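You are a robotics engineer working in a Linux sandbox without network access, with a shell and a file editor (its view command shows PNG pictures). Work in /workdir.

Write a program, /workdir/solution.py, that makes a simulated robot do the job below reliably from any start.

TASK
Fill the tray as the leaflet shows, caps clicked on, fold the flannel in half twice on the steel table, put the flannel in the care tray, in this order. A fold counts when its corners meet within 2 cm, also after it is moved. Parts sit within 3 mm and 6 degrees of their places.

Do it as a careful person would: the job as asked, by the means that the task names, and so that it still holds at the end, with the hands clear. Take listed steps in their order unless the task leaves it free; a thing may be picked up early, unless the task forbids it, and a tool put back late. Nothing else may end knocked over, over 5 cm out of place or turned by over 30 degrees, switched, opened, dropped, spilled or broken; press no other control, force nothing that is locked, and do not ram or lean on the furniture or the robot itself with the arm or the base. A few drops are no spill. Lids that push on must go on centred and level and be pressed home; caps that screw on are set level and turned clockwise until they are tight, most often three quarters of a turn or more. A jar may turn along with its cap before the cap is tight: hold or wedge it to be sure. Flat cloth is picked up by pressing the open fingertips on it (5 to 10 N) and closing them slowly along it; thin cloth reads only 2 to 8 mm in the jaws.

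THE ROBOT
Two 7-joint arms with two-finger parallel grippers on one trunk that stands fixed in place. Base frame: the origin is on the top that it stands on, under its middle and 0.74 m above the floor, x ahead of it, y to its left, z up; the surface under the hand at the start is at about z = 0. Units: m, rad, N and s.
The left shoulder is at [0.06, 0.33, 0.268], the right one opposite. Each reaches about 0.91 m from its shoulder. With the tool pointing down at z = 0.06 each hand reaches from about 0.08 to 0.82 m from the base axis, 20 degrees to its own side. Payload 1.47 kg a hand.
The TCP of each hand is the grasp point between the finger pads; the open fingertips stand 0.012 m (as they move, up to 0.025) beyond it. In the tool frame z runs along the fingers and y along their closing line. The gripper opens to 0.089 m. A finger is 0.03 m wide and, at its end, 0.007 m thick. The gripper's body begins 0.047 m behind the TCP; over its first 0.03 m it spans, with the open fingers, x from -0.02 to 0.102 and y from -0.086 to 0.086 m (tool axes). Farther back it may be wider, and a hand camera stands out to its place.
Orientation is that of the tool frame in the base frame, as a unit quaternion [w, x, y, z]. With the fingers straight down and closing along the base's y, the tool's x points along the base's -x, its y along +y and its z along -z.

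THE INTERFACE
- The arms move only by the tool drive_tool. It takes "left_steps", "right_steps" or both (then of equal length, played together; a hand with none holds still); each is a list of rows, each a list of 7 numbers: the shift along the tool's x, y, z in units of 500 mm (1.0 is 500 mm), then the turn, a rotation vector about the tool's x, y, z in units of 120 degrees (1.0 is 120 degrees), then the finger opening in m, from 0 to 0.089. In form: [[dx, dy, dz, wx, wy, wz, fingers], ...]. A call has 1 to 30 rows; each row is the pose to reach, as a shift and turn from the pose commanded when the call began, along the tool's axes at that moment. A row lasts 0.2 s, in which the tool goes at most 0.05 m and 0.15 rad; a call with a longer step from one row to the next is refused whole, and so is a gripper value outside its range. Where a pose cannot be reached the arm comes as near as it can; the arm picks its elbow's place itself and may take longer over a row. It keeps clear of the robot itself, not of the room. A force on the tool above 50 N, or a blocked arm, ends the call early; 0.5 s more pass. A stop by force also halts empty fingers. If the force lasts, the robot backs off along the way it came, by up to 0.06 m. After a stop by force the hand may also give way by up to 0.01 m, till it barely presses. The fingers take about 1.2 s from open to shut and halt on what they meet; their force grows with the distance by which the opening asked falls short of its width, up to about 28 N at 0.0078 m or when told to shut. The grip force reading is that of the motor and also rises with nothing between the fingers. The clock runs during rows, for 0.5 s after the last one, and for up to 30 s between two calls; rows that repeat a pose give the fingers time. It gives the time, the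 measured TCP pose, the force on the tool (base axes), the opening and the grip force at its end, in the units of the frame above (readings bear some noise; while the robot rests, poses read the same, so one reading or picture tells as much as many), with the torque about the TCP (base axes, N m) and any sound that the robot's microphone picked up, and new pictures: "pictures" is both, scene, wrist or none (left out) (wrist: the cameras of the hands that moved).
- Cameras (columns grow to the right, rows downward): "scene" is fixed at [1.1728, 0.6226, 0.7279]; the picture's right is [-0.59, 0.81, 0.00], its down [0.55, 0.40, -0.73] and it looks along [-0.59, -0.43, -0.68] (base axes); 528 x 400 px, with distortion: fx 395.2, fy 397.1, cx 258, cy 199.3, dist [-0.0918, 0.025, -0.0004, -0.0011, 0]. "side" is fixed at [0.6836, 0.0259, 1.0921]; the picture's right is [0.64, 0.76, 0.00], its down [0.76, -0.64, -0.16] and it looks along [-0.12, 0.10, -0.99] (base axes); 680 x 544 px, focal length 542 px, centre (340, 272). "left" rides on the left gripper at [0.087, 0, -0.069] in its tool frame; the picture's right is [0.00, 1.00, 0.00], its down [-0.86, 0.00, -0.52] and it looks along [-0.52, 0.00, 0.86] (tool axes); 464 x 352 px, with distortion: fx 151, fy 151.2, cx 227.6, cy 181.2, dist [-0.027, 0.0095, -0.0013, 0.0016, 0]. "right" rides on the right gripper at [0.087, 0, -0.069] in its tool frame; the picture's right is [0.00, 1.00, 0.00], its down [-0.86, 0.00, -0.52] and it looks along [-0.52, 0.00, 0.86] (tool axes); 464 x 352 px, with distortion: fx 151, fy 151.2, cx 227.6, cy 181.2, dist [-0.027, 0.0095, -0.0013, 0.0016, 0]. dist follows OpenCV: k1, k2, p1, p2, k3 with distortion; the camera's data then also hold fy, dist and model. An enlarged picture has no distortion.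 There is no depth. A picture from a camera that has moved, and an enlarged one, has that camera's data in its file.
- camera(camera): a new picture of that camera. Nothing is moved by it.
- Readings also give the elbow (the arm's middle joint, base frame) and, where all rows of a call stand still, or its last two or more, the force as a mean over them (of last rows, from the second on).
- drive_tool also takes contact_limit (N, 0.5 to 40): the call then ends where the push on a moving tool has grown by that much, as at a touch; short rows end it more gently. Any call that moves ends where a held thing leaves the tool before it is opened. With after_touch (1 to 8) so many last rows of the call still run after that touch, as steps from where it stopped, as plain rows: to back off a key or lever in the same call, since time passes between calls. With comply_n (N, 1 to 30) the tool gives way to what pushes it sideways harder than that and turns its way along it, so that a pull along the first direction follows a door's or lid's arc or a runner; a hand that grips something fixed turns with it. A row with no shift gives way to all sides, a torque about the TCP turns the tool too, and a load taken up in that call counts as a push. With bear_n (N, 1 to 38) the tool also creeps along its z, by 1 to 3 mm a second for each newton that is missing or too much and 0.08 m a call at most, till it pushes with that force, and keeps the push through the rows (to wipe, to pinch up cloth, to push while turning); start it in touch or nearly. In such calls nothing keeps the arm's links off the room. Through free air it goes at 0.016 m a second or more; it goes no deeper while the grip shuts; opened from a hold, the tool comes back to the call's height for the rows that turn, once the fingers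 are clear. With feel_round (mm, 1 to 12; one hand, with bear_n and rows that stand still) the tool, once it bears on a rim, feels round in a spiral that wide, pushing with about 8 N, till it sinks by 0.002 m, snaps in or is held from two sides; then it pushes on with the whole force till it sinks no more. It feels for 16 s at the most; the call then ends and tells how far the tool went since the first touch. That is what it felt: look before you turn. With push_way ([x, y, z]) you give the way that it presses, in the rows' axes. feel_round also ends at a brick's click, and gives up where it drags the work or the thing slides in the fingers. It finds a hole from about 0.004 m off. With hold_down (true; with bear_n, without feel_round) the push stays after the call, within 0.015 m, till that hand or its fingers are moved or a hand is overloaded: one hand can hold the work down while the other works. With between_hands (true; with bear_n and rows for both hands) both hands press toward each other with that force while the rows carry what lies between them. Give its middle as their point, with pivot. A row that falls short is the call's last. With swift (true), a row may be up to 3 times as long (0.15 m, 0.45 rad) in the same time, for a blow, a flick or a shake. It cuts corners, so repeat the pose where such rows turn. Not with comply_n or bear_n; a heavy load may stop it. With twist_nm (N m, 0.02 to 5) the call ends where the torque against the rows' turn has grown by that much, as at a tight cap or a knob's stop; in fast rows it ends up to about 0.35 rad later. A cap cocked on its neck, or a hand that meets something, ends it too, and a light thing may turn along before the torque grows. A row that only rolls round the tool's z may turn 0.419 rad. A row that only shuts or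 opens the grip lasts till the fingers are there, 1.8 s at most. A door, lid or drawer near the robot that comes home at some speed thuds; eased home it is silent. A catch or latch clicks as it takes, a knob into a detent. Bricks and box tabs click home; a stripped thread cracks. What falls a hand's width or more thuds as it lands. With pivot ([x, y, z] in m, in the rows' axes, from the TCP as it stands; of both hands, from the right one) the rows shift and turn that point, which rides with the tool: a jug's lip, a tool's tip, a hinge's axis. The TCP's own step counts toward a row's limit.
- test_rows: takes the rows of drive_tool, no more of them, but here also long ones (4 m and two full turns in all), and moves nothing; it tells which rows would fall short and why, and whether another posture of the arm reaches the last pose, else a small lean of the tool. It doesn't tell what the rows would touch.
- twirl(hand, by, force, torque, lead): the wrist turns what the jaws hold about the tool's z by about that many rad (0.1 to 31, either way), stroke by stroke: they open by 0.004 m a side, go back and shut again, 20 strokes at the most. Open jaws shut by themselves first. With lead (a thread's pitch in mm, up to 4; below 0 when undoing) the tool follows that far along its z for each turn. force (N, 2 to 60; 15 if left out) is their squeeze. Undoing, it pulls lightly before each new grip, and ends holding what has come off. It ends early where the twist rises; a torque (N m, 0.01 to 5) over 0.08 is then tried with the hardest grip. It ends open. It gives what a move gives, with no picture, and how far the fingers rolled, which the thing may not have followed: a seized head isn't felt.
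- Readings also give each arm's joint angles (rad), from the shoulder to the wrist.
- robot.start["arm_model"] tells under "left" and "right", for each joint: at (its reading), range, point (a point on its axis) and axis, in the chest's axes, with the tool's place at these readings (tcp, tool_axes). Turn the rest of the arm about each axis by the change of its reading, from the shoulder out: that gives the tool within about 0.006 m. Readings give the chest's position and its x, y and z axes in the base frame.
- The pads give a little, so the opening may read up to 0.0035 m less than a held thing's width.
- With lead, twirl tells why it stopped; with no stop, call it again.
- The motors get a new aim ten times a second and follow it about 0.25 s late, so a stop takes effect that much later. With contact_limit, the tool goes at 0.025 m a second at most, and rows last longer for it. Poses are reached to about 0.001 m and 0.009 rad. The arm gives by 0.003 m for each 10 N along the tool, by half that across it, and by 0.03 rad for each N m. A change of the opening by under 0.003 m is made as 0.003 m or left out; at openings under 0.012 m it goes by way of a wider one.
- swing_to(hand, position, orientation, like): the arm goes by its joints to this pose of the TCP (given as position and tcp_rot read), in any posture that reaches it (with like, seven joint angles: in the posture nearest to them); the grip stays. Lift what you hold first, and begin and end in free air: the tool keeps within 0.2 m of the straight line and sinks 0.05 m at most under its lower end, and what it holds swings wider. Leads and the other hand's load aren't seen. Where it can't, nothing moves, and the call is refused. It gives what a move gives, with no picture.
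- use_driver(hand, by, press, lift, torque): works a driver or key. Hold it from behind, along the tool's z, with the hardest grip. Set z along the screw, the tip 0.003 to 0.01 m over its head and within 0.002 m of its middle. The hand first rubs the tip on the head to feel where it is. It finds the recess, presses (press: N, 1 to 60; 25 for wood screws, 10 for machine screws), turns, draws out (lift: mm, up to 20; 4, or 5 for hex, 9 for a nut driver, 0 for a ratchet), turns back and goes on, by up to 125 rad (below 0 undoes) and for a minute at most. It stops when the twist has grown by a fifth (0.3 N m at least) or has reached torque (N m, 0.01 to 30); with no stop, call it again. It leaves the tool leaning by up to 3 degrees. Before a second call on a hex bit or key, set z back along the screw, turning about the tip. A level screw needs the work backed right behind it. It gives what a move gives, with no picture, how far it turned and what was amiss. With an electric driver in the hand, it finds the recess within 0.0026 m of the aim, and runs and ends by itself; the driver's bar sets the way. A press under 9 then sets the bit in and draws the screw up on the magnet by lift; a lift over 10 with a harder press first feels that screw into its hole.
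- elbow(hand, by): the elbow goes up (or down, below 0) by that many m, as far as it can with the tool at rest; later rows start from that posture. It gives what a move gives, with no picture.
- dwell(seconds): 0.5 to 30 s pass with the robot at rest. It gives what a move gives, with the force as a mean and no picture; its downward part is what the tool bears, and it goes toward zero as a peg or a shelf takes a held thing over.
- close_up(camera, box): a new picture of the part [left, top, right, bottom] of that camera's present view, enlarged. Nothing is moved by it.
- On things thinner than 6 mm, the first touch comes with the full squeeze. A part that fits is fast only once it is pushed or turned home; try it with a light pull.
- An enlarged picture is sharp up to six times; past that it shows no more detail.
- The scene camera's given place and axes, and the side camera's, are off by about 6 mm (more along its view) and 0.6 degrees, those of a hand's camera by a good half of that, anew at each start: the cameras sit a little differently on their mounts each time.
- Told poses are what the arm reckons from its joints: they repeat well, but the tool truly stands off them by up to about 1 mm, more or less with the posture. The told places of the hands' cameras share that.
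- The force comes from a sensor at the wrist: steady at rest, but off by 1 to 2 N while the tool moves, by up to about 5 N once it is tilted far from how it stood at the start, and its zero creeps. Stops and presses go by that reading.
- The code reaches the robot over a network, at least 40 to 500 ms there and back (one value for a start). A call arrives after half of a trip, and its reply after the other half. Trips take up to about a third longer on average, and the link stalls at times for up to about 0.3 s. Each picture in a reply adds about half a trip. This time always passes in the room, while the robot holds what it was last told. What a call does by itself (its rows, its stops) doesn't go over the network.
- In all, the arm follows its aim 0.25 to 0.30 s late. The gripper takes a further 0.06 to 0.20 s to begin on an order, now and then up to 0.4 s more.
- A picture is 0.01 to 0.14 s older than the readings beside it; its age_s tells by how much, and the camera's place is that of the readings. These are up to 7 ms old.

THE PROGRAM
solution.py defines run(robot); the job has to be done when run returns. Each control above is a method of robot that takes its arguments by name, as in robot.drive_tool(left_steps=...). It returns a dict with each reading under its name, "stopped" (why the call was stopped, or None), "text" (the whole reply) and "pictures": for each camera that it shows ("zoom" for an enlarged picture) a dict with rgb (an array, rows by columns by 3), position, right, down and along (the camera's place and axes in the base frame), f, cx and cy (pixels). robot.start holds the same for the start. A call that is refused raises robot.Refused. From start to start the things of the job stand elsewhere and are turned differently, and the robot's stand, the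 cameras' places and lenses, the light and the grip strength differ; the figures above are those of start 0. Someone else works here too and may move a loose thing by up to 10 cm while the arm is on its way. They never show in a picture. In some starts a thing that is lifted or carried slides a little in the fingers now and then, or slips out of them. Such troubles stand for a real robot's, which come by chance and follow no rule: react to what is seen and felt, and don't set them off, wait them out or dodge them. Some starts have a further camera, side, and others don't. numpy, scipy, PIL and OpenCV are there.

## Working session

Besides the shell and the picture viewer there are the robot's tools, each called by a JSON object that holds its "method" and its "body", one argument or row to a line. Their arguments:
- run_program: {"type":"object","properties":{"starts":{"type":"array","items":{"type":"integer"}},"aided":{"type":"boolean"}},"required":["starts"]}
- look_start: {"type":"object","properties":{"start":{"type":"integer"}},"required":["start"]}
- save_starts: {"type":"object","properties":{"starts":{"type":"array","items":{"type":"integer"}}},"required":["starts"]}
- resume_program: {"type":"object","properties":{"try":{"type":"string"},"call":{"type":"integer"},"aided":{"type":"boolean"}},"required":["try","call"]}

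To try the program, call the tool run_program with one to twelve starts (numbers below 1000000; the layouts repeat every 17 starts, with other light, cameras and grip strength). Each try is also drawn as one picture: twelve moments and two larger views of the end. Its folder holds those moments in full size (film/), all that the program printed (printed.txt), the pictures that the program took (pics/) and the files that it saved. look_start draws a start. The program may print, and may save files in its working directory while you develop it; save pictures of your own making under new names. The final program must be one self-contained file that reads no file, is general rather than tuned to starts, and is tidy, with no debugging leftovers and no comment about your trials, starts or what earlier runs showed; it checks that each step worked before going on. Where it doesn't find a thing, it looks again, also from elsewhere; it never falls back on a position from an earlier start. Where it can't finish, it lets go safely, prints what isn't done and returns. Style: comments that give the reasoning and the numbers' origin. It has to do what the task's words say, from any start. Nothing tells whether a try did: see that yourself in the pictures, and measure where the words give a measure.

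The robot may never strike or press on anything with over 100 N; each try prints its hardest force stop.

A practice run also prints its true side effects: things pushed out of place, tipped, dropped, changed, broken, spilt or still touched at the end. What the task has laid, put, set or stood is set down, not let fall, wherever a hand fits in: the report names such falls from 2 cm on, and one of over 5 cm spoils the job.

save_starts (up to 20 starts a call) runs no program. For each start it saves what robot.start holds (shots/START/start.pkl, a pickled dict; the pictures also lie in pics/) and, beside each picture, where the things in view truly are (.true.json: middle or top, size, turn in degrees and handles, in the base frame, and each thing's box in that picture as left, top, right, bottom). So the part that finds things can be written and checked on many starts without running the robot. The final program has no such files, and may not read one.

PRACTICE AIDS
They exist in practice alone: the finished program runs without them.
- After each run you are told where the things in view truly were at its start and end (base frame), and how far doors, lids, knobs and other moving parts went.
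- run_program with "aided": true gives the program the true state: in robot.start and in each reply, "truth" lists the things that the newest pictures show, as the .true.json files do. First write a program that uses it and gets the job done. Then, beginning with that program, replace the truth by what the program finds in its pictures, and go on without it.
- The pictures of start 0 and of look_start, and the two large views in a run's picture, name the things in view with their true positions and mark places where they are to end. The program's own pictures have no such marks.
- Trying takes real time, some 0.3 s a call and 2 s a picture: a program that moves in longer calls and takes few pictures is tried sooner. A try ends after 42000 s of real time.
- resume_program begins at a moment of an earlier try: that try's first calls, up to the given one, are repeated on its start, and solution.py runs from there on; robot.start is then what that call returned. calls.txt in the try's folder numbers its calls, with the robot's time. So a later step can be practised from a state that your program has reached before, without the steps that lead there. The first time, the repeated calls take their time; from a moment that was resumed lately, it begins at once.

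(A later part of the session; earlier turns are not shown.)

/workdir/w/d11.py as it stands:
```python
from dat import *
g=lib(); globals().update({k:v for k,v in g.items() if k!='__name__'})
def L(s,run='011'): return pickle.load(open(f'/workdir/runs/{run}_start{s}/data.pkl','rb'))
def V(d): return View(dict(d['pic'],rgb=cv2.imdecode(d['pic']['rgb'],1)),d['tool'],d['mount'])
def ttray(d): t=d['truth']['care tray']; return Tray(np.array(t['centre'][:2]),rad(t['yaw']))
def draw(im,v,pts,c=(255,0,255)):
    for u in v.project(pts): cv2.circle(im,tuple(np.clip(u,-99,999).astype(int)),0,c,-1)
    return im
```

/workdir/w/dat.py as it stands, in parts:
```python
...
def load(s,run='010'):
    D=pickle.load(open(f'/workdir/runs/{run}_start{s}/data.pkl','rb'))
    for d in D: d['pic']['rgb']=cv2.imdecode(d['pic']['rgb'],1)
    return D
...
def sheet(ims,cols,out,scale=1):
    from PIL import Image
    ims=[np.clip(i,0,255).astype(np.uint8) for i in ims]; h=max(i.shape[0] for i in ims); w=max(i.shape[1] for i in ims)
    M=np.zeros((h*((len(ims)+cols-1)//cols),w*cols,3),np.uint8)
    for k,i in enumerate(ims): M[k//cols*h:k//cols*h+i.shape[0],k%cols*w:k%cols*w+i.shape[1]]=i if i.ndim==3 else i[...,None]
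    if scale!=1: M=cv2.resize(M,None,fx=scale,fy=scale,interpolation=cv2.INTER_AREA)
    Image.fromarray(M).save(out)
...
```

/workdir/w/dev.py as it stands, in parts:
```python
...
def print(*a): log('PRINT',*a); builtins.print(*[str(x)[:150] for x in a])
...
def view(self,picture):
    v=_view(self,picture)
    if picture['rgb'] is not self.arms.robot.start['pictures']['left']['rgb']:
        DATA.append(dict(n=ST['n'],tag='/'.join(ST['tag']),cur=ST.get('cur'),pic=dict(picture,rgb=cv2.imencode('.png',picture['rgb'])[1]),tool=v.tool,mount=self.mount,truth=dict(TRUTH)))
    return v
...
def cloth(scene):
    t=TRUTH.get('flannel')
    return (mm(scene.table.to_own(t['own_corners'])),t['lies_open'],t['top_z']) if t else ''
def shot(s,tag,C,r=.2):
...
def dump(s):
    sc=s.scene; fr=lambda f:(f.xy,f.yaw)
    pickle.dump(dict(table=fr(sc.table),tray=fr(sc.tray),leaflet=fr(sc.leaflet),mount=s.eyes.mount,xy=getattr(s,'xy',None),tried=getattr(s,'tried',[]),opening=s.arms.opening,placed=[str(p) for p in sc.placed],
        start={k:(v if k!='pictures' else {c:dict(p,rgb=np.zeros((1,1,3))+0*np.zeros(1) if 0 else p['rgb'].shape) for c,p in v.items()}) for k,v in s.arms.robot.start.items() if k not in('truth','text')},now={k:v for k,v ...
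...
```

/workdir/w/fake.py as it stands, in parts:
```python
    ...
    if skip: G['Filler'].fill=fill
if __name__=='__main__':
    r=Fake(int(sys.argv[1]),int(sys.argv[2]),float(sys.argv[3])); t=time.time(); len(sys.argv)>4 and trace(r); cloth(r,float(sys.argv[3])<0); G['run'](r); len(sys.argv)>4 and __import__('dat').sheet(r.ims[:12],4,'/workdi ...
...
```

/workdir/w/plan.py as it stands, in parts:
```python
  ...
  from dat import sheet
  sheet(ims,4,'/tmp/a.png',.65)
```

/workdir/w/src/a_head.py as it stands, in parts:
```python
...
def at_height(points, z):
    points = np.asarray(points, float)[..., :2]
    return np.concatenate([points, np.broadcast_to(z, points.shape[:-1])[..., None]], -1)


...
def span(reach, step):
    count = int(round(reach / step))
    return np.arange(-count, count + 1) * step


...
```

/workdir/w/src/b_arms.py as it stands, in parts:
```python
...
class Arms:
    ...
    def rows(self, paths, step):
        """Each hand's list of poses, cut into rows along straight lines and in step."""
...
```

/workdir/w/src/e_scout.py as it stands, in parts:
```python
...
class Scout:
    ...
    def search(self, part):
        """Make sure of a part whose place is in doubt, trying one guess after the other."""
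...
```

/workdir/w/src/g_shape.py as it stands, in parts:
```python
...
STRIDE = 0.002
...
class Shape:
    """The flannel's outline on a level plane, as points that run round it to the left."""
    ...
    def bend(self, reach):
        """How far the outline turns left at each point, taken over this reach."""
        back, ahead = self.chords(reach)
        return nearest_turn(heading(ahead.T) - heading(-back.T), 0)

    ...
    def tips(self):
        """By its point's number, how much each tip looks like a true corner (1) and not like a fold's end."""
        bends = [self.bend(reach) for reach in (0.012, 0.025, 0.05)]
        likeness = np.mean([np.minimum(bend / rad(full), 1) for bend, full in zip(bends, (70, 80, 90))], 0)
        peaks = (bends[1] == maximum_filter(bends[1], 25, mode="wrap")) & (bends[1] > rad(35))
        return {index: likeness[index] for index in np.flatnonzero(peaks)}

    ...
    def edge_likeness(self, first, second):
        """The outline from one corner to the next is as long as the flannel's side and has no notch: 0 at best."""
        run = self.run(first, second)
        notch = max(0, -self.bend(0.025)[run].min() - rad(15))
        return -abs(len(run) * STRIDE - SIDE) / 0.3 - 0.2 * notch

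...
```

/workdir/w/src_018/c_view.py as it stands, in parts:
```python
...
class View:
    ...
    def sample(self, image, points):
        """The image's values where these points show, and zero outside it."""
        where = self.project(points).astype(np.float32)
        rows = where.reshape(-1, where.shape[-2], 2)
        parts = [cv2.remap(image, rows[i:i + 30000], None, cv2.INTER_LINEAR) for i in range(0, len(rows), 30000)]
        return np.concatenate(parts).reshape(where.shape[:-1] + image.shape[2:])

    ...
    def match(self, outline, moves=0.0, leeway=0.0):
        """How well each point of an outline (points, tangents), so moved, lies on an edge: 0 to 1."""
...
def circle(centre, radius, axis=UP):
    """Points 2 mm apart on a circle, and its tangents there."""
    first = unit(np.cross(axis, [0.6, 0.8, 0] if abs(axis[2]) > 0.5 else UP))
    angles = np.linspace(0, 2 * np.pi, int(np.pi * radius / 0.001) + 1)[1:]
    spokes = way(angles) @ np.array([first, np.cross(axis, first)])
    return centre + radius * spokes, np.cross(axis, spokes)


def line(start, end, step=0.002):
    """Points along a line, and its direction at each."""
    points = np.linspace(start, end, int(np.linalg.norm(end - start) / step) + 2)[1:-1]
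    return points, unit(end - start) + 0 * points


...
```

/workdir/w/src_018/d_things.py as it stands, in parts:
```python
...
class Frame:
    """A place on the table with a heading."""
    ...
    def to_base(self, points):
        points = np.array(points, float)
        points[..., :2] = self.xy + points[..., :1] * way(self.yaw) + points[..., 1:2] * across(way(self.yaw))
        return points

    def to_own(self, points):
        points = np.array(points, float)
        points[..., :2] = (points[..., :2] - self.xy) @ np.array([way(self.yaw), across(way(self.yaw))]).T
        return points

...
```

```bash
cd /workdir/w; cat > heaps.py <<'E'
from d11 import *
import pickle,glob,re
out=[]
for f in sorted(glob.glob('/workdir/runs/01[6-9]_start*/data.pkl')+glob.glob('/workdir/runs/02*_start*/data.pkl')):
    D=pickle.load(open(f,'rb')); run,s=re.search(r'(\d+)_start(\d+)',f).groups()
    log=open(f.replace('data.pkl','log.txt')).read().splitlines()
    st=sorted(glob.glob(f.replace('data.pkl','state_*')))
    if not st: continue
    S=pickle.load(open(st[0],'rb')); k=0
    for i,l in enumerate(log):
        m=re.match(r'\[(\d+) \d+\] look (\d) .*area ([\d.]+)',l)
        if not m: continue
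        n=int(m.group(1)); d=[d for d in D if d['n']==n]
        if not d or 'flannel' not in d[0]['truth']: continue
        nxt=log[i+1].split('] ')[1] if i+1<len(log) else ''
        k+=1
        if nxt not in('spread','peel'): continue
        res=next((float(re.search(r'area ([\d.]+)',x).group(1)) for x in log[i+1:] if '] look ' in x),None)
        d=d[0]; out.append(dict(run=run,s=int(s),n=n,first=k==1,act=nxt,area=float(m.group(3)),res=res,d=dict(d,truth=d['truth']['flannel']),table=S['table'],tips=next((x for x in log[i+1:i+3] if ' tips ' in x),'')))
pickle.dump(out,open('/tmp/heaps.pkl','wb')); print(len(out))
for o in out:
    if o['act']=='spread' and o['tips']:
        t=eval(o['tips'].split('tips ')[1]); K=Frame(*o['table']).to_own(o['d']['truth']['own_corners'])*1e3
        dd=[np.linalg.norm(K[:,:2]-v[0],axis=1) for v in t.values()]
        print(o['run'],o['s'],o['n'],'F' if o['first'] else ' ',o['area'],'->',o['res'],[(int(x.argmin()),int(x.min()),int(K[x.argmin(),2])) for x in dd])
E
python3 heaps.py | grep -v " F .* -> \(0.9[7-9]\|1.0\)"; grep -c swing_to ../runs/019*/log.txt | tr '\n' ' '; grep -h swing_to ../runs/019*/log.txt | awk '{print $3}' | sort | uniq -c
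```

```text
99
018 546 43 F 0.38 -> 0.45 [(3, 1, 3), (2, 10, 32)]
018 546 61   0.45 -> 0.05 [(3, 1, 1), (0, 59, 3)]
018 546 118   0.05 -> 0.05 [(1, 4, -720)]
018 546 300   0.05 -> 0.05 [(2, 84, -737)]
018 546 331   0.06 -> None [(1, 11, -720)]
018 556 132   0.28 -> 0.23 [(2, 133, 27)]
018 556 148   0.23 -> 0.31 [(2, 3, 3), (3, 97, 7)]
018 556 185   0.32 -> 0.62 [(2, 0, 3), (0, 33, 3)]
018 556 205   0.62 -> 0.76 [(0, 28, 4), (1, 1, 6)]
018 556 225   0.76 -> None [(1, 2, 9), (2, 1, 3)]
018 559 134   0.27 -> 0.24 [(1, 3, 16), (2, 203, 27)]
018 559 156   0.24 -> 0.38 [(3, 134, 7)]
018 559 186   0.44 -> 0.61 [(2, 99, 3), (0, 1, 3)]
018 559 208   0.61 -> 0.99 [(0, 1, 5), (1, 1, 9)]
018 563 135   0.27 -> 0.27 [(3, 139, 7)]
018 563 151   0.27 -> 0.36 [(2, 188, 22), (0, 2, 9)]
018 563 188   0.48 -> 0.8 [(2, 77, 3), (3, 2, 7)]
018 563 210   0.8 -> 0.99 [(3, 1, 9), (0, 1, 3)]
018 563 270   0.5 -> None [(2, 10, 21), (3, 1, 8)]
018 573 117   0.28 -> 0.22 [(2, 132, 23), (3, 136, 3)]
018 573 140   0.22 -> 0.22 [(0, 3, 5), (3, 179, 14)]
018 573 176   0.34 -> 0.78 [(2, 3, 3), (3, 36, 3)]
018 573 196   0.78 -> 0.67 [(3, 96, 3), (1, 2, 3)]
018 573 219   0.67 -> 1.0 [(1, 1, 3), (2, 2, 3)]
018 576 132   0.28 -> 0.27 [(1, 5, 17), (2, 193, 32)]
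018 576 154   0.27 -> 0.5 [(3, 3, 11)]
018 576 184   0.5 -> 0.74 [(3, 3, 13), (1, 77, 5)]
018 576 207   0.74 -> 0.7 [(0, 120, 14), (2, 0, 3)]
018 576 224   0.7 -> 0.78 [(3, 8, 26), (0, 110, 15)]
018 576 244   0.78 -> None [(3, 9, 24), (1, 8, 3)]
018 580 135   0.27 -> 0.26 [(2, 140, 26)]
018 580 151   0.26 -> 0.27 [(2, 2, 3), (3, 98, 4)]
018 580 189   0.57 -> 0.67 [(2, 2, 3), (0, 98, 9)]
018 580 209   0.67 -> 0.99 [(0, 1, 4), (1, 2, 15)]
018 590 134   0.3 -> 0.45 [(2, 3, 6), (0, 121, 7)]
018 590 154   0.45 -> 0.46 [(0, 2, 4), (1, 2, 8)]
018 590 191   0.48 -> 0.57 [(2, 1, 11), (0, 0, 5)]
018 590 212   0.57 -> 0.53 [(2, 2, 15), (0, 1, 5)]
018 590 246   0.48 -> 0.51 [(2, 2, 3), (0, 3, 3)]
018 590 266   0.51 -> None [(0, 8, 19), (1, 3, 16)]
018 593 137   0.31 -> 0.31 [(2, 4, 17), (0, 156, 10)]
018 593 154   0.31 -> 0.34 [(2, 55, 7), (3, 64, 7)]
018 593 185   0.35 -> 0.62 [(2, 51, 3), (0, 41, 9)]
018 593 205   0.62 -> 0.82 [(0, 11, 23), (1, 1, 11)]
018 593 228   0.82 -> None [(1, 3, 12), (2, 1, 7)]
018 597 135   0.56 -> 0.97 [(2, 4, 4), (3, 29, 3)]
018 607 132   0.44 -> 0.71 [(2, 38, 3), (3, 1, 4)]
018 607 154   0.71 -> 0.99 [(3, 3, 16), (0, 29, 3)]
018 610 135   0.48 -> 0.98 [(2, 1, 7), (3, 2, 9)]
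019 682 307   0.52 -> 0.99 [(1, 1, 3), (2, 0, 4)]
019 685 259   0.97 -> 1.0 [(2, 3, 10), (1, 2, 3)]
019 687 230 F 0.24 -> 0.94 [(3, 45, 19), (2, 1, 3)]
019 687 252   0.94 -> 0.95 [(2, 35, 3), (1, 0, 3)]
019 687 272   0.95 -> 0.47 [(3, 1, 3), (1, 3, 3)]
019 687 293   0.47 -> 0.87 [(2, 3, 4), (1, 9, 5)]
019 687 313   0.87 -> 0.5 [(2, 2, 3), (0, 18, 3)]
019 687 364   0.36 -> 0.45 [(2, 31, 4), (0, 8, 21)]
019 687 386   0.45 -> 0.99 [(0, 7, 19), (3, 3, 3)]
019 694 298   0.41 -> 0.58 [(0, 0, 9), (1, 139, 10)]
019 694 319   0.58 -> 0.71 [(0, 6, 18), (1, 2, 5)]
019 694 339   0.71 -> 0.42 [(3, 51, 3), (1, 109, 5)]
019 694 361   0.42 -> 0.4 [(1, 96, 9), (2, 1, 3)]
019 694 382   0.4 -> None [(1, 51, 14), (0, 37, 3)]
019 696 214 F 0.24 -> 0.89 [(3, 45, 11), (2, 4, 4)]
019 696 235   0.89 -> 0.99 [(2, 2, 7), (1, 1, 3)]
../runs/019_start681/log.txt:1 ../runs/019_start682/log.txt:4 ../runs/019_start683/log.txt:2 ../runs/019_start684/log.txt:0 ../runs/019_start685/log.txt:1 ../runs/019_start687/log.txt:3 ../runs/019_start688/log.txt:2 ../runs/019_start690/log.txt:1 ../runs/019_start691/log.txt:2 ../runs/019_start693/log.txt:2 ../runs/019_start694/log.txt:4 ../runs/019_start696/log.txt:1      12 ['draw_out']
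      5 ['first_fold']
      1 ['from_above']
      2 ['insert']
      3 ['pick']
```

```bash
cd /workdir/w; cat > hv.py <<'E'
from d11 import *
import pickle
H=pickle.load(open('/tmp/heaps.pkl','rb'))
def shape(o):
    v=V(o['d']); K=np.array(o['d']['truth']['own_corners']); return Shape(v,v.cloth(.17),np.array(o['d']['truth']['centre'][:2]),.004),K
def top(o,r=.22,px=.0014):
    sh,K=shape(o); T=Frame(*o['table']); c=T.to_own(sh.middle); s=span(r,px)
    P_=T.to_base(at_height(c+np.stack(np.meshgrid(s,-s),-1),.004)); im=np.clip(sh.view.sample(sh.view.rgb,P_)*1.3,0,255).astype(np.uint8)
    pix=lambda xy:tuple(((T.to_own(xy)[:2]-c)*[1,-1]/px+len(s)//2).astype(int).tolist())
    for i,k in enumerate(K): cv2.putText(im,str(i),pix(k),0,.6,(255,0,255),2); cv2.circle(im,pix(k),2,(255,0,255),-1)
    for i,l in sh.tips.items(): cv2.circle(im,pix(sh.points[i]),int(3+9*l**2),(255,255,0),1)
    if o['tips']:
        t=[T.to_base(np.array(v[0])/1e3) for v in eval(o['tips'].split('tips ')[1]).values()]
        cv2.line(im,pix(t[0]),pix(t[-1]),(255,80,0),2)
    cv2.putText(im,f"{o['s']} {o['n']} {o['area']}>{o['res']}",(3,15),0,.5,(255,255,255),1); return im
if __name__=='__main__':
    hs=[o for o in H if not o['first'] and .33<o['area']<.85]; print(len(hs))
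    sheet([top(o) for o in hs[:42]],7,'/tmp/a.png',.9)
E
python3 hv.py
```

```text
47
```

View /tmp/a.png

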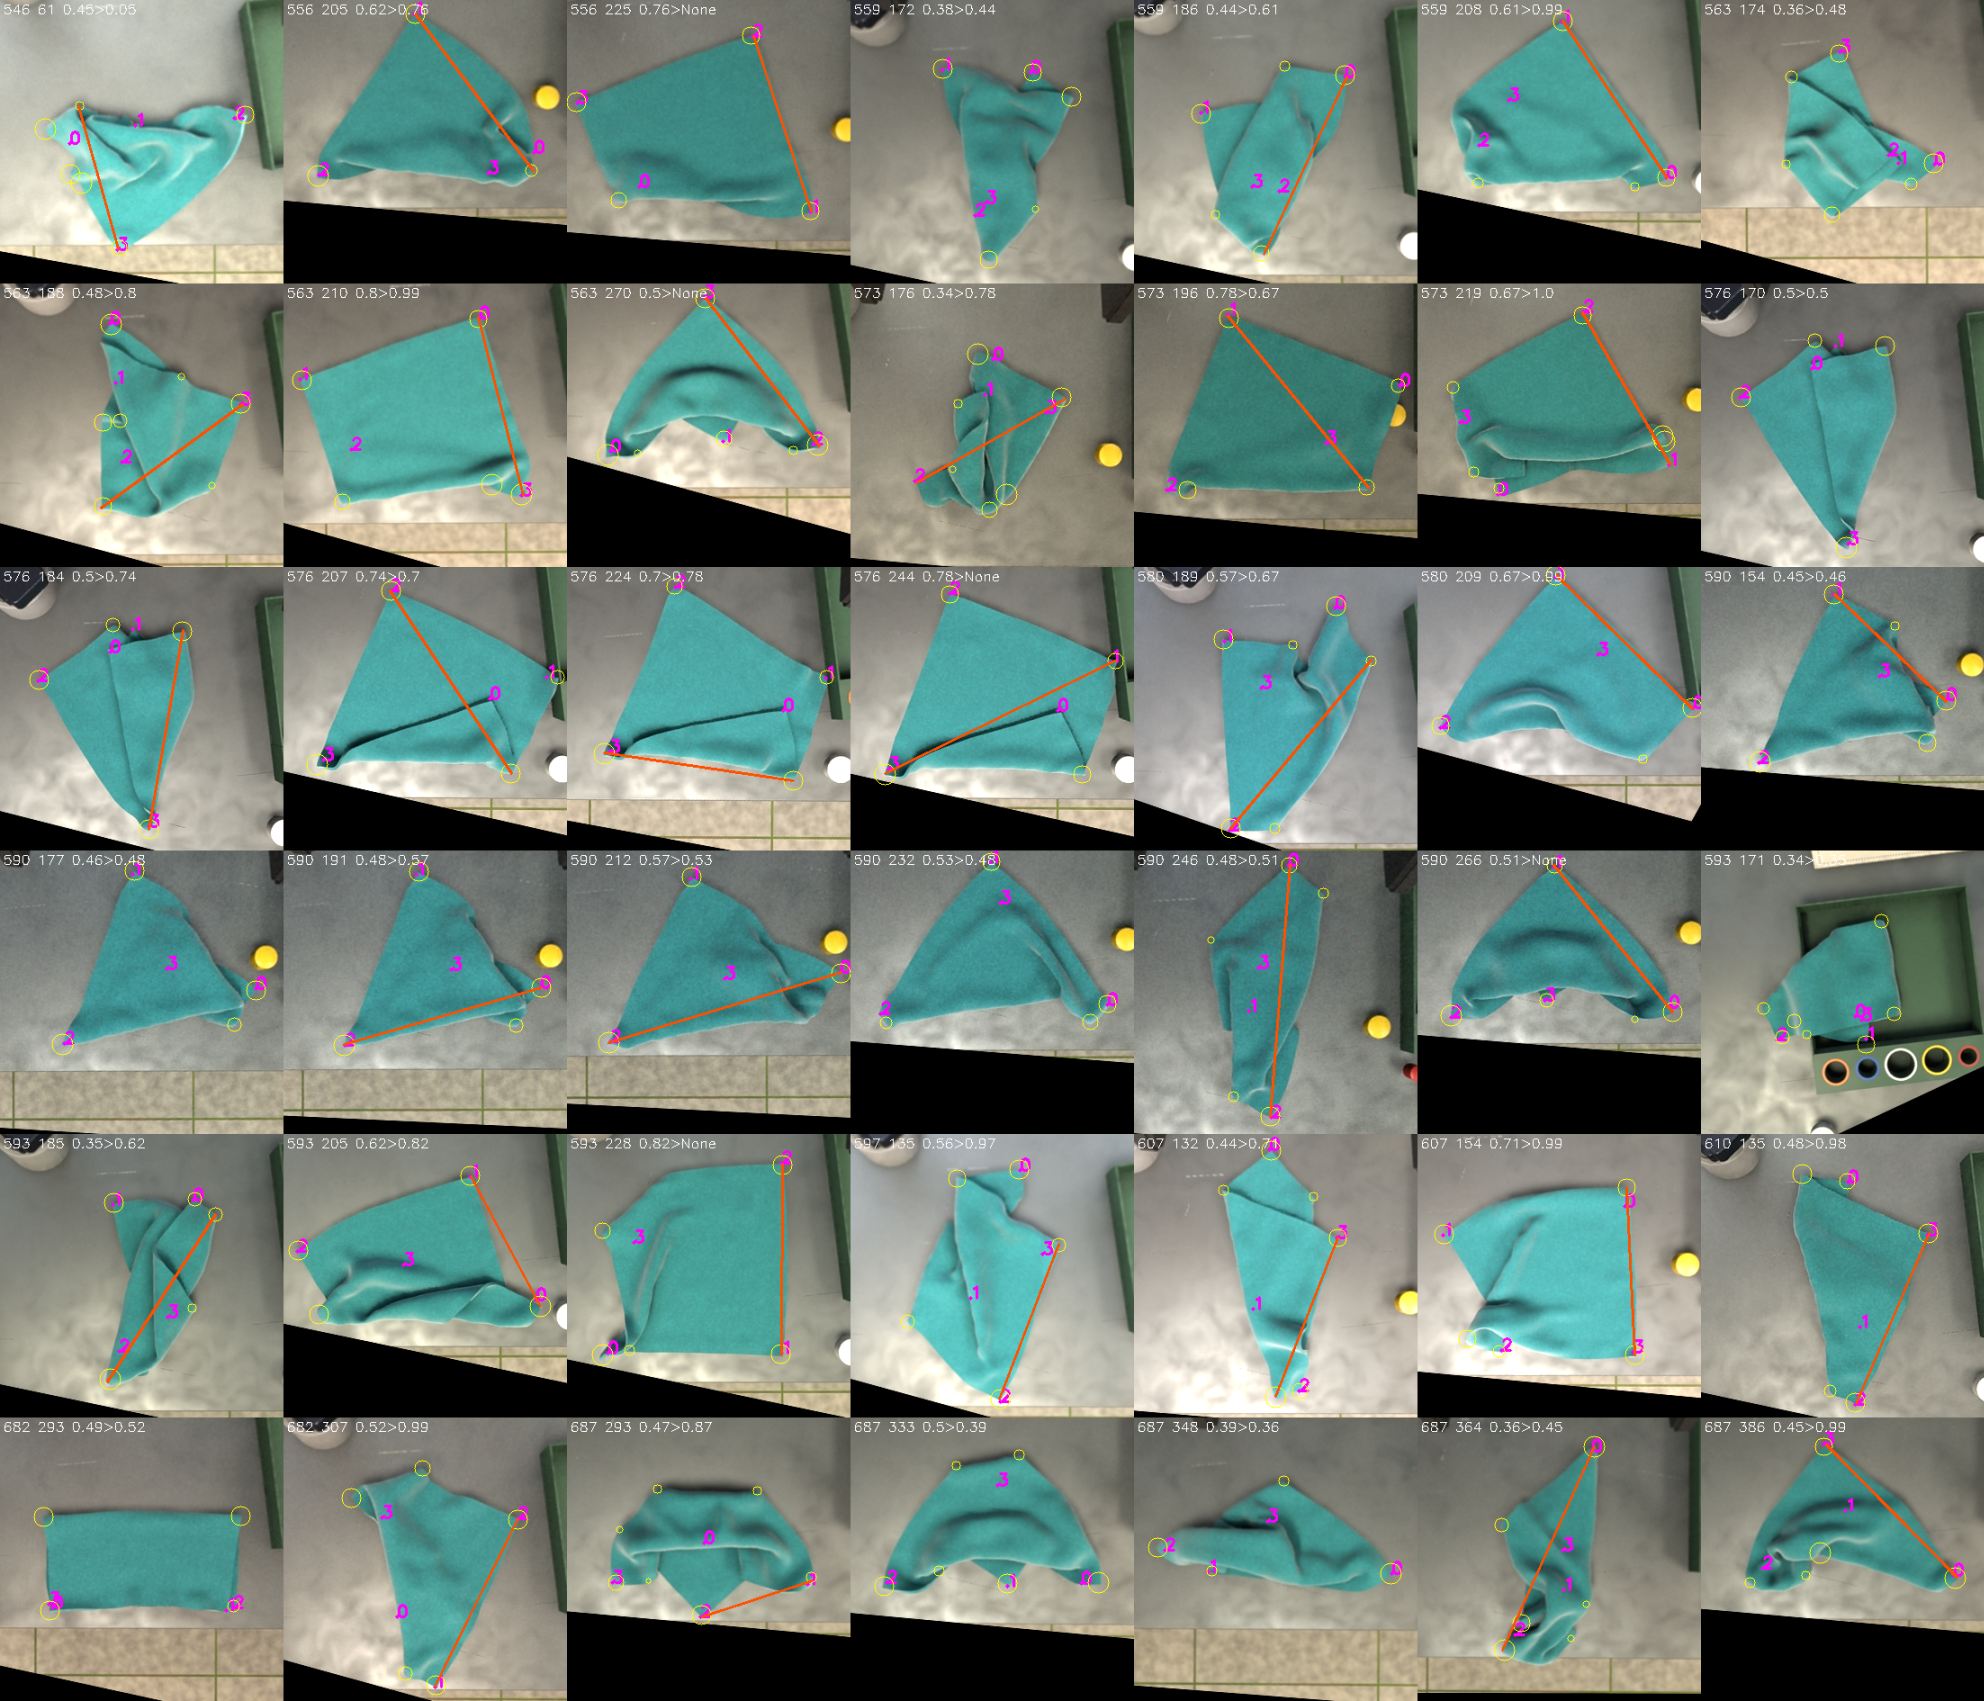

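```bash
cd /workdir/w; cat > hb.py <<'E'
from hv import *
F=[]
for h,o in enumerate(H):
    if o['area']<.2: continue
    sh,K=shape(o); T=Frame(*o['table']); rows=[]
    b25=sh.bend(.025)
    for a in sh.tips:
        for b in sh.tips:
            pa,pb=sh.points[[a,b]]; ch=np.linalg.norm(pa-pb)
            if ch<.15: continue
            run=sh.run(a,b); L_=len(run)*STRIDE
            if L_>.45: continue
            da,db=(np.linalg.norm(K[:,:2]-p,axis=1) for p in (pa,pb)); adj=(da.argmin()-db.argmin())%2==1
            e=max(da.min(),db.min()); lab=(1 if e<.02 else .6 if e<.05 else .2*(min(da.min(),db.min())<.03)) if adj else (0.2*(min(da.min(),db.min())<.03) if e>.05 else 0)
            inner=b25[run[12:-12]]
            rows.append([lab,sh.tips[a],sh.tips[b],ch,L_,max(0,-b25[run].min()),max(0,inner.max()),sh.edge_likeness(a,b),np.degrees(b25[a]),np.degrees(b25[b]),T.to_own(pa)[1],T.to_own(pb)[1]])
    F.append((o['s'],o['n'],o['first'],o['area'],np.array(rows).reshape(-1,12)))
pickle.dump(F,open('/tmp/F.pkl','wb'))
E
python3 hb.py; python3 - <<E
import pickle,numpy as np
F=[f for f in pickle.load(open('/tmp/F.pkl','rb')) if len(f[4])]
def ev(sc,name):
    r=[]
    for grp in (lambda f:f[2],lambda f:not f[2] and .33<f[3]):
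        fs=[f for f in F if grp(f)]; r.append((len(fs),np.mean([f[4][sc(f[4].T,f).argmax(),0] for f in fs]).round(3)))
    print(name,r)
ev(lambda x,f:x[0],'oracle')
near=lambda x,f:(x[10]<.1)*(x[11]<.1)*(not f[2])
ev(lambda x,f:x[1]+x[2]+x[7],'old')
ev(lambda x,f:x[1]+x[2]+x[7]-near(x,f),'old+near')
for wl in (3.3,6,10):
 for wk in (0,.2,.5):
  for wn in (0,.3):
   ev(lambda x,f:x[1]+x[2]-wl*abs(x[4]-.29)-.2*np.maximum(x[5]-.26,0)-wk*np.maximum(x[6]-.26,0)-(x[3]>.315)-wn*near(x,f),(wl,wk,wn))
E
```

```text
oracle [(22, np.float64(0.909)), (52, np.float64(0.831))]
old [(22, np.float64(0.691)), (52, np.float64(0.673))]
old+near [(22, np.float64(0.691)), (52, np.float64(0.669))]
(3.3, 0, 0) [(22, np.float64(0.782)), (52, np.float64(0.704))]
(3.3, 0, 0.3) [(22, np.float64(0.782)), (52, np.float64(0.704))]
(3.3, 0.2, 0) [(22, np.float64(0.818)), (52, np.float64(0.719))]
(3.3, 0.2, 0.3) [(22, np.float64(0.818)), (52, np.float64(0.704))]
(3.3, 0.5, 0) [(22, np.float64(0.827)), (52, np.float64(0.742))]
(3.3, 0.5, 0.3) [(22, np.float64(0.827)), (52, np.float64(0.696))]
(6, 0, 0) [(22, np.float64(0.855)), (52, np.float64(0.688))]
(6, 0, 0.3) [(22, np.float64(0.855)), (52, np.float64(0.688))]
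(6, 0.2, 0) [(22, np.float64(0.827)), (52, np.float64(0.723))]
(6, 0.2, 0.3) [(22, np.float64(0.827)), (52, np.float64(0.708))]
(6, 0.5, 0) [(22, np.float64(0.818)), (52, np.float64(0.742))]
(6, 0.5, 0.3) [(22, np.float64(0.818)), (52, np.float64(0.712))]
(10, 0, 0) [(22, np.float64(0.855)), (52, np.float64(0.7))]
(10, 0, 0.3) [(22, np.float64(0.855)), (52, np.float64(0.7))]
(10, 0.2, 0) [(22, np.float64(0.827)), (52, np.float64(0.723))]
(10, 0.2, 0.3) [(22, np.float64(0.827)), (52, np.float64(0.719))]
(10, 0.5, 0) [(22, np.float64(0.827)), (52, np.float64(0.738))]
(10, 0.5, 0.3) [(22, np.float64(0.827)), (52, np.float64(0.738))]
```

```bash
cd /workdir/w; sed -i 's/T.to_own(pa)\[1\],T.to_own(pb)\[1\]\]/T.to_own(pa)[1],T.to_own(pb)[1],np.degrees(nearest_turn(T.yaw-heading(pb-pa),rad(-45))),np.abs(inner).mean()]/; s/reshape(-1,12)/reshape(-1,14)/' hb.py; python3 hb.py; python3 - <<E
import pickle,numpy as np
np.set_printoptions(precision=2,suppress=True,linewidth=200)
from scipy.optimize import minimize
F=[f for f in pickle.load(open('/tmp/F.pkl','rb')) if len(f[4]) and (f[2] or f[3]>.33)]
def feat(f):
    x=f[4].T; return np.array([x[1]+x[2],np.minimum(x[1],x[2]),-abs(x[4]-.29)*10,-np.maximum(x[3]-.305,0)*10,-np.maximum(x[5]-.26,0),-np.maximum(x[6]-.26,0),-1.*((x[12]>50)|(x[12]<-140)),-(x[4]-x[3])*10,-x[13]]).T
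def loss(w,idx):
    t=0
    for f in F:
        s=feat(f)[:,idx]@w; p=np.exp(s-s.max()); p/=p.sum(); y=f[4][:,0]
        if y.max()>=.6: t-=np.log(p[y>=y.max()-1e-6].sum())
    return t+.02*w@w
for idx in ([0,1,2,3,4,5,6,7,8],[0,2,3,4,5,6],[0,2,3,5,6],[0,2,3,6,8],[0,2,6,8],[0,2,3,4,5,6,7]):
    r=minimize(loss,np.ones(len(idx)),args=(idx,)); sc=lambda f:f[4][(feat(f)[:,idx]@r.x).argmax(),0]
    print(idx,r.x/r.x[0],round(r.fun,1),np.mean([sc(f) for f in F if f[2]]).round(3),np.mean([sc(f) for f in F if not f[2]]).round(3))
for f in F:
    if f[2]:
        s=feat(f)[:,idx]@r.x/r.x[0]; o=np.argsort(-s)[:2]; print(f[0],*[(f[4][i,0],round(s[i],2),int(f[4][i,12]),round(f[4][i,4],2)) for i in o],'best',f[4][:,0].max())
E
```

```text
[0, 1, 2, 3, 4, 5, 6, 7, 8] [ 1.    0.67  0.83  0.46 -0.09  0.7   0.22 -0.21  0.25] 28.4 0.845 0.685
[0, 2, 3, 4, 5, 6] [ 1.    0.55  0.34 -0.05  0.42  0.16] 29.2 0.845 0.7
[0, 2, 3, 5, 6] [1.   0.53 0.37 0.38 0.16] 29.4 0.845 0.7
[0, 2, 3, 6, 8] [1.   0.59 0.54 0.19 0.8 ] 33.4 0.855 0.735
[0, 2, 6, 8] [1.   0.63 0.18 0.81] 33.7 0.855 0.735
[0, 2, 3, 4, 5, 6, 7] [ 1.    0.55  0.32 -0.04  0.47  0.14 -0.14] 28.8 0.845 0.685
546 (np.float64(1.0), np.float64(1.9), -45, np.float64(0.3)) (np.float64(0.0), np.float64(1.47), -186, np.float64(0.33)) best 1.0
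556 (np.float64(1.0), np.float64(1.86), -79, np.float64(0.3)) (np.float64(0.6), np.float64(1.69), 25, np.float64(0.27)) best 1.0
559 (np.float64(1.0), np.float64(1.81), -95, np.float64(0.29)) (np.float64(0.0), np.float64(1.61), -223, np.float64(0.3)) best 1.0
563 (np.float64(1.0), np.float64(1.93), -44, np.float64(0.3)) (np.float64(0.0), np.float64(1.39), -186, np.float64(0.32)) best 1.0
573 (np.float64(1.0), np.float64(1.79), -79, np.float64(0.29)) (np.float64(0.0), np.float64(1.45), -217, np.float64(0.3)) best 1.0
576 (np.float64(1.0), np.float64(1.8), -95, np.float64(0.29)) (np.float64(0.0), np.float64(1.57), -223, np.float64(0.3)) best 1.0
580 (np.float64(1.0), np.float64(1.89), -44, np.float64(0.31)) (np.float64(0.0), np.float64(1.46), -186, np.float64(0.33)) best 1.0
590 (np.float64(1.0), np.float64(1.77), -79, np.float64(0.3)) (np.float64(0.0), np.float64(1.65), -217, np.float64(0.3)) best 1.0
593 (np.float64(0.0), np.float64(1.54), -21, np.float64(0.27)) (np.float64(0.0), np.float64(1.53), -223, np.float64(0.3)) best 1.0
597 (np.float64(1.0), np.float64(1.9), -44, np.float64(0.3)) (np.float64(0.0), np.float64(1.48), -186, np.float64(0.33)) best 1.0
607 (np.float64(1.0), np.float64(1.81), -79, np.float64(0.3)) (np.float64(0.0), np.float64(1.58), -217, np.float64(0.3)) best 1.0
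610 (np.float64(1.0), np.float64(1.71), -95, np.float64(0.29)) (np.float64(0.0), np.float64(1.57), -223, np.float64(0.3)) best 1.0
681 (np.float64(0.0), np.float64(0.89), -155, np.float64(0.21)) (np.float64(0.2), np.float64(0.78), -173, np.float64(0.28)) best 0.2
682 (np.float64(1.0), np.float64(1.9), -44, np.float64(0.3)) (np.float64(0.0), np.float64(1.47), -186, np.float64(0.33)) best 1.0
683 (np.float64(1.0), np.float64(1.8), -53, np.float64(0.29)) (np.float64(0.0), np.float64(1.65), -191, np.float64(0.3)) best 1.0
685 (np.float64(1.0), np.float64(1.79), -67, np.float64(0.29)) (np.float64(0.0), np.float64(1.44), -212, np.float64(0.28)) best 1.0
687 (np.float64(0.6), np.float64(1.56), -37, np.float64(0.3)) (np.float64(0.6), np.float64(1.49), -28, np.float64(0.26)) best 0.6
688 (np.float64(1.0), np.float64(1.84), -65, np.float64(0.29)) (np.float64(0.0), np.float64(1.5), -210, np.float64(0.28)) best 1.0
690 (np.float64(1.0), np.float64(1.82), -79, np.float64(0.3)) (np.float64(0.0), np.float64(1.53), -217, np.float64(0.3)) best 1.0
693 (np.float64(1.0), np.float64(1.9), -40, np.float64(0.3)) (np.float64(0.0), np.float64(1.39), -179, np.float64(0.33)) best 1.0
694 (np.float64(1.0), np.float64(1.8), -67, np.float64(0.29)) (np.float64(0.0), np.float64(1.53), -211, np.float64(0.28)) best 1.0
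696 (np.float64(0.0), np.float64(1.32), -33, np.float64(0.34)) (np.float64(0.0), np.float64(1.29), -203, np.float64(0.3)) best 0.2
```

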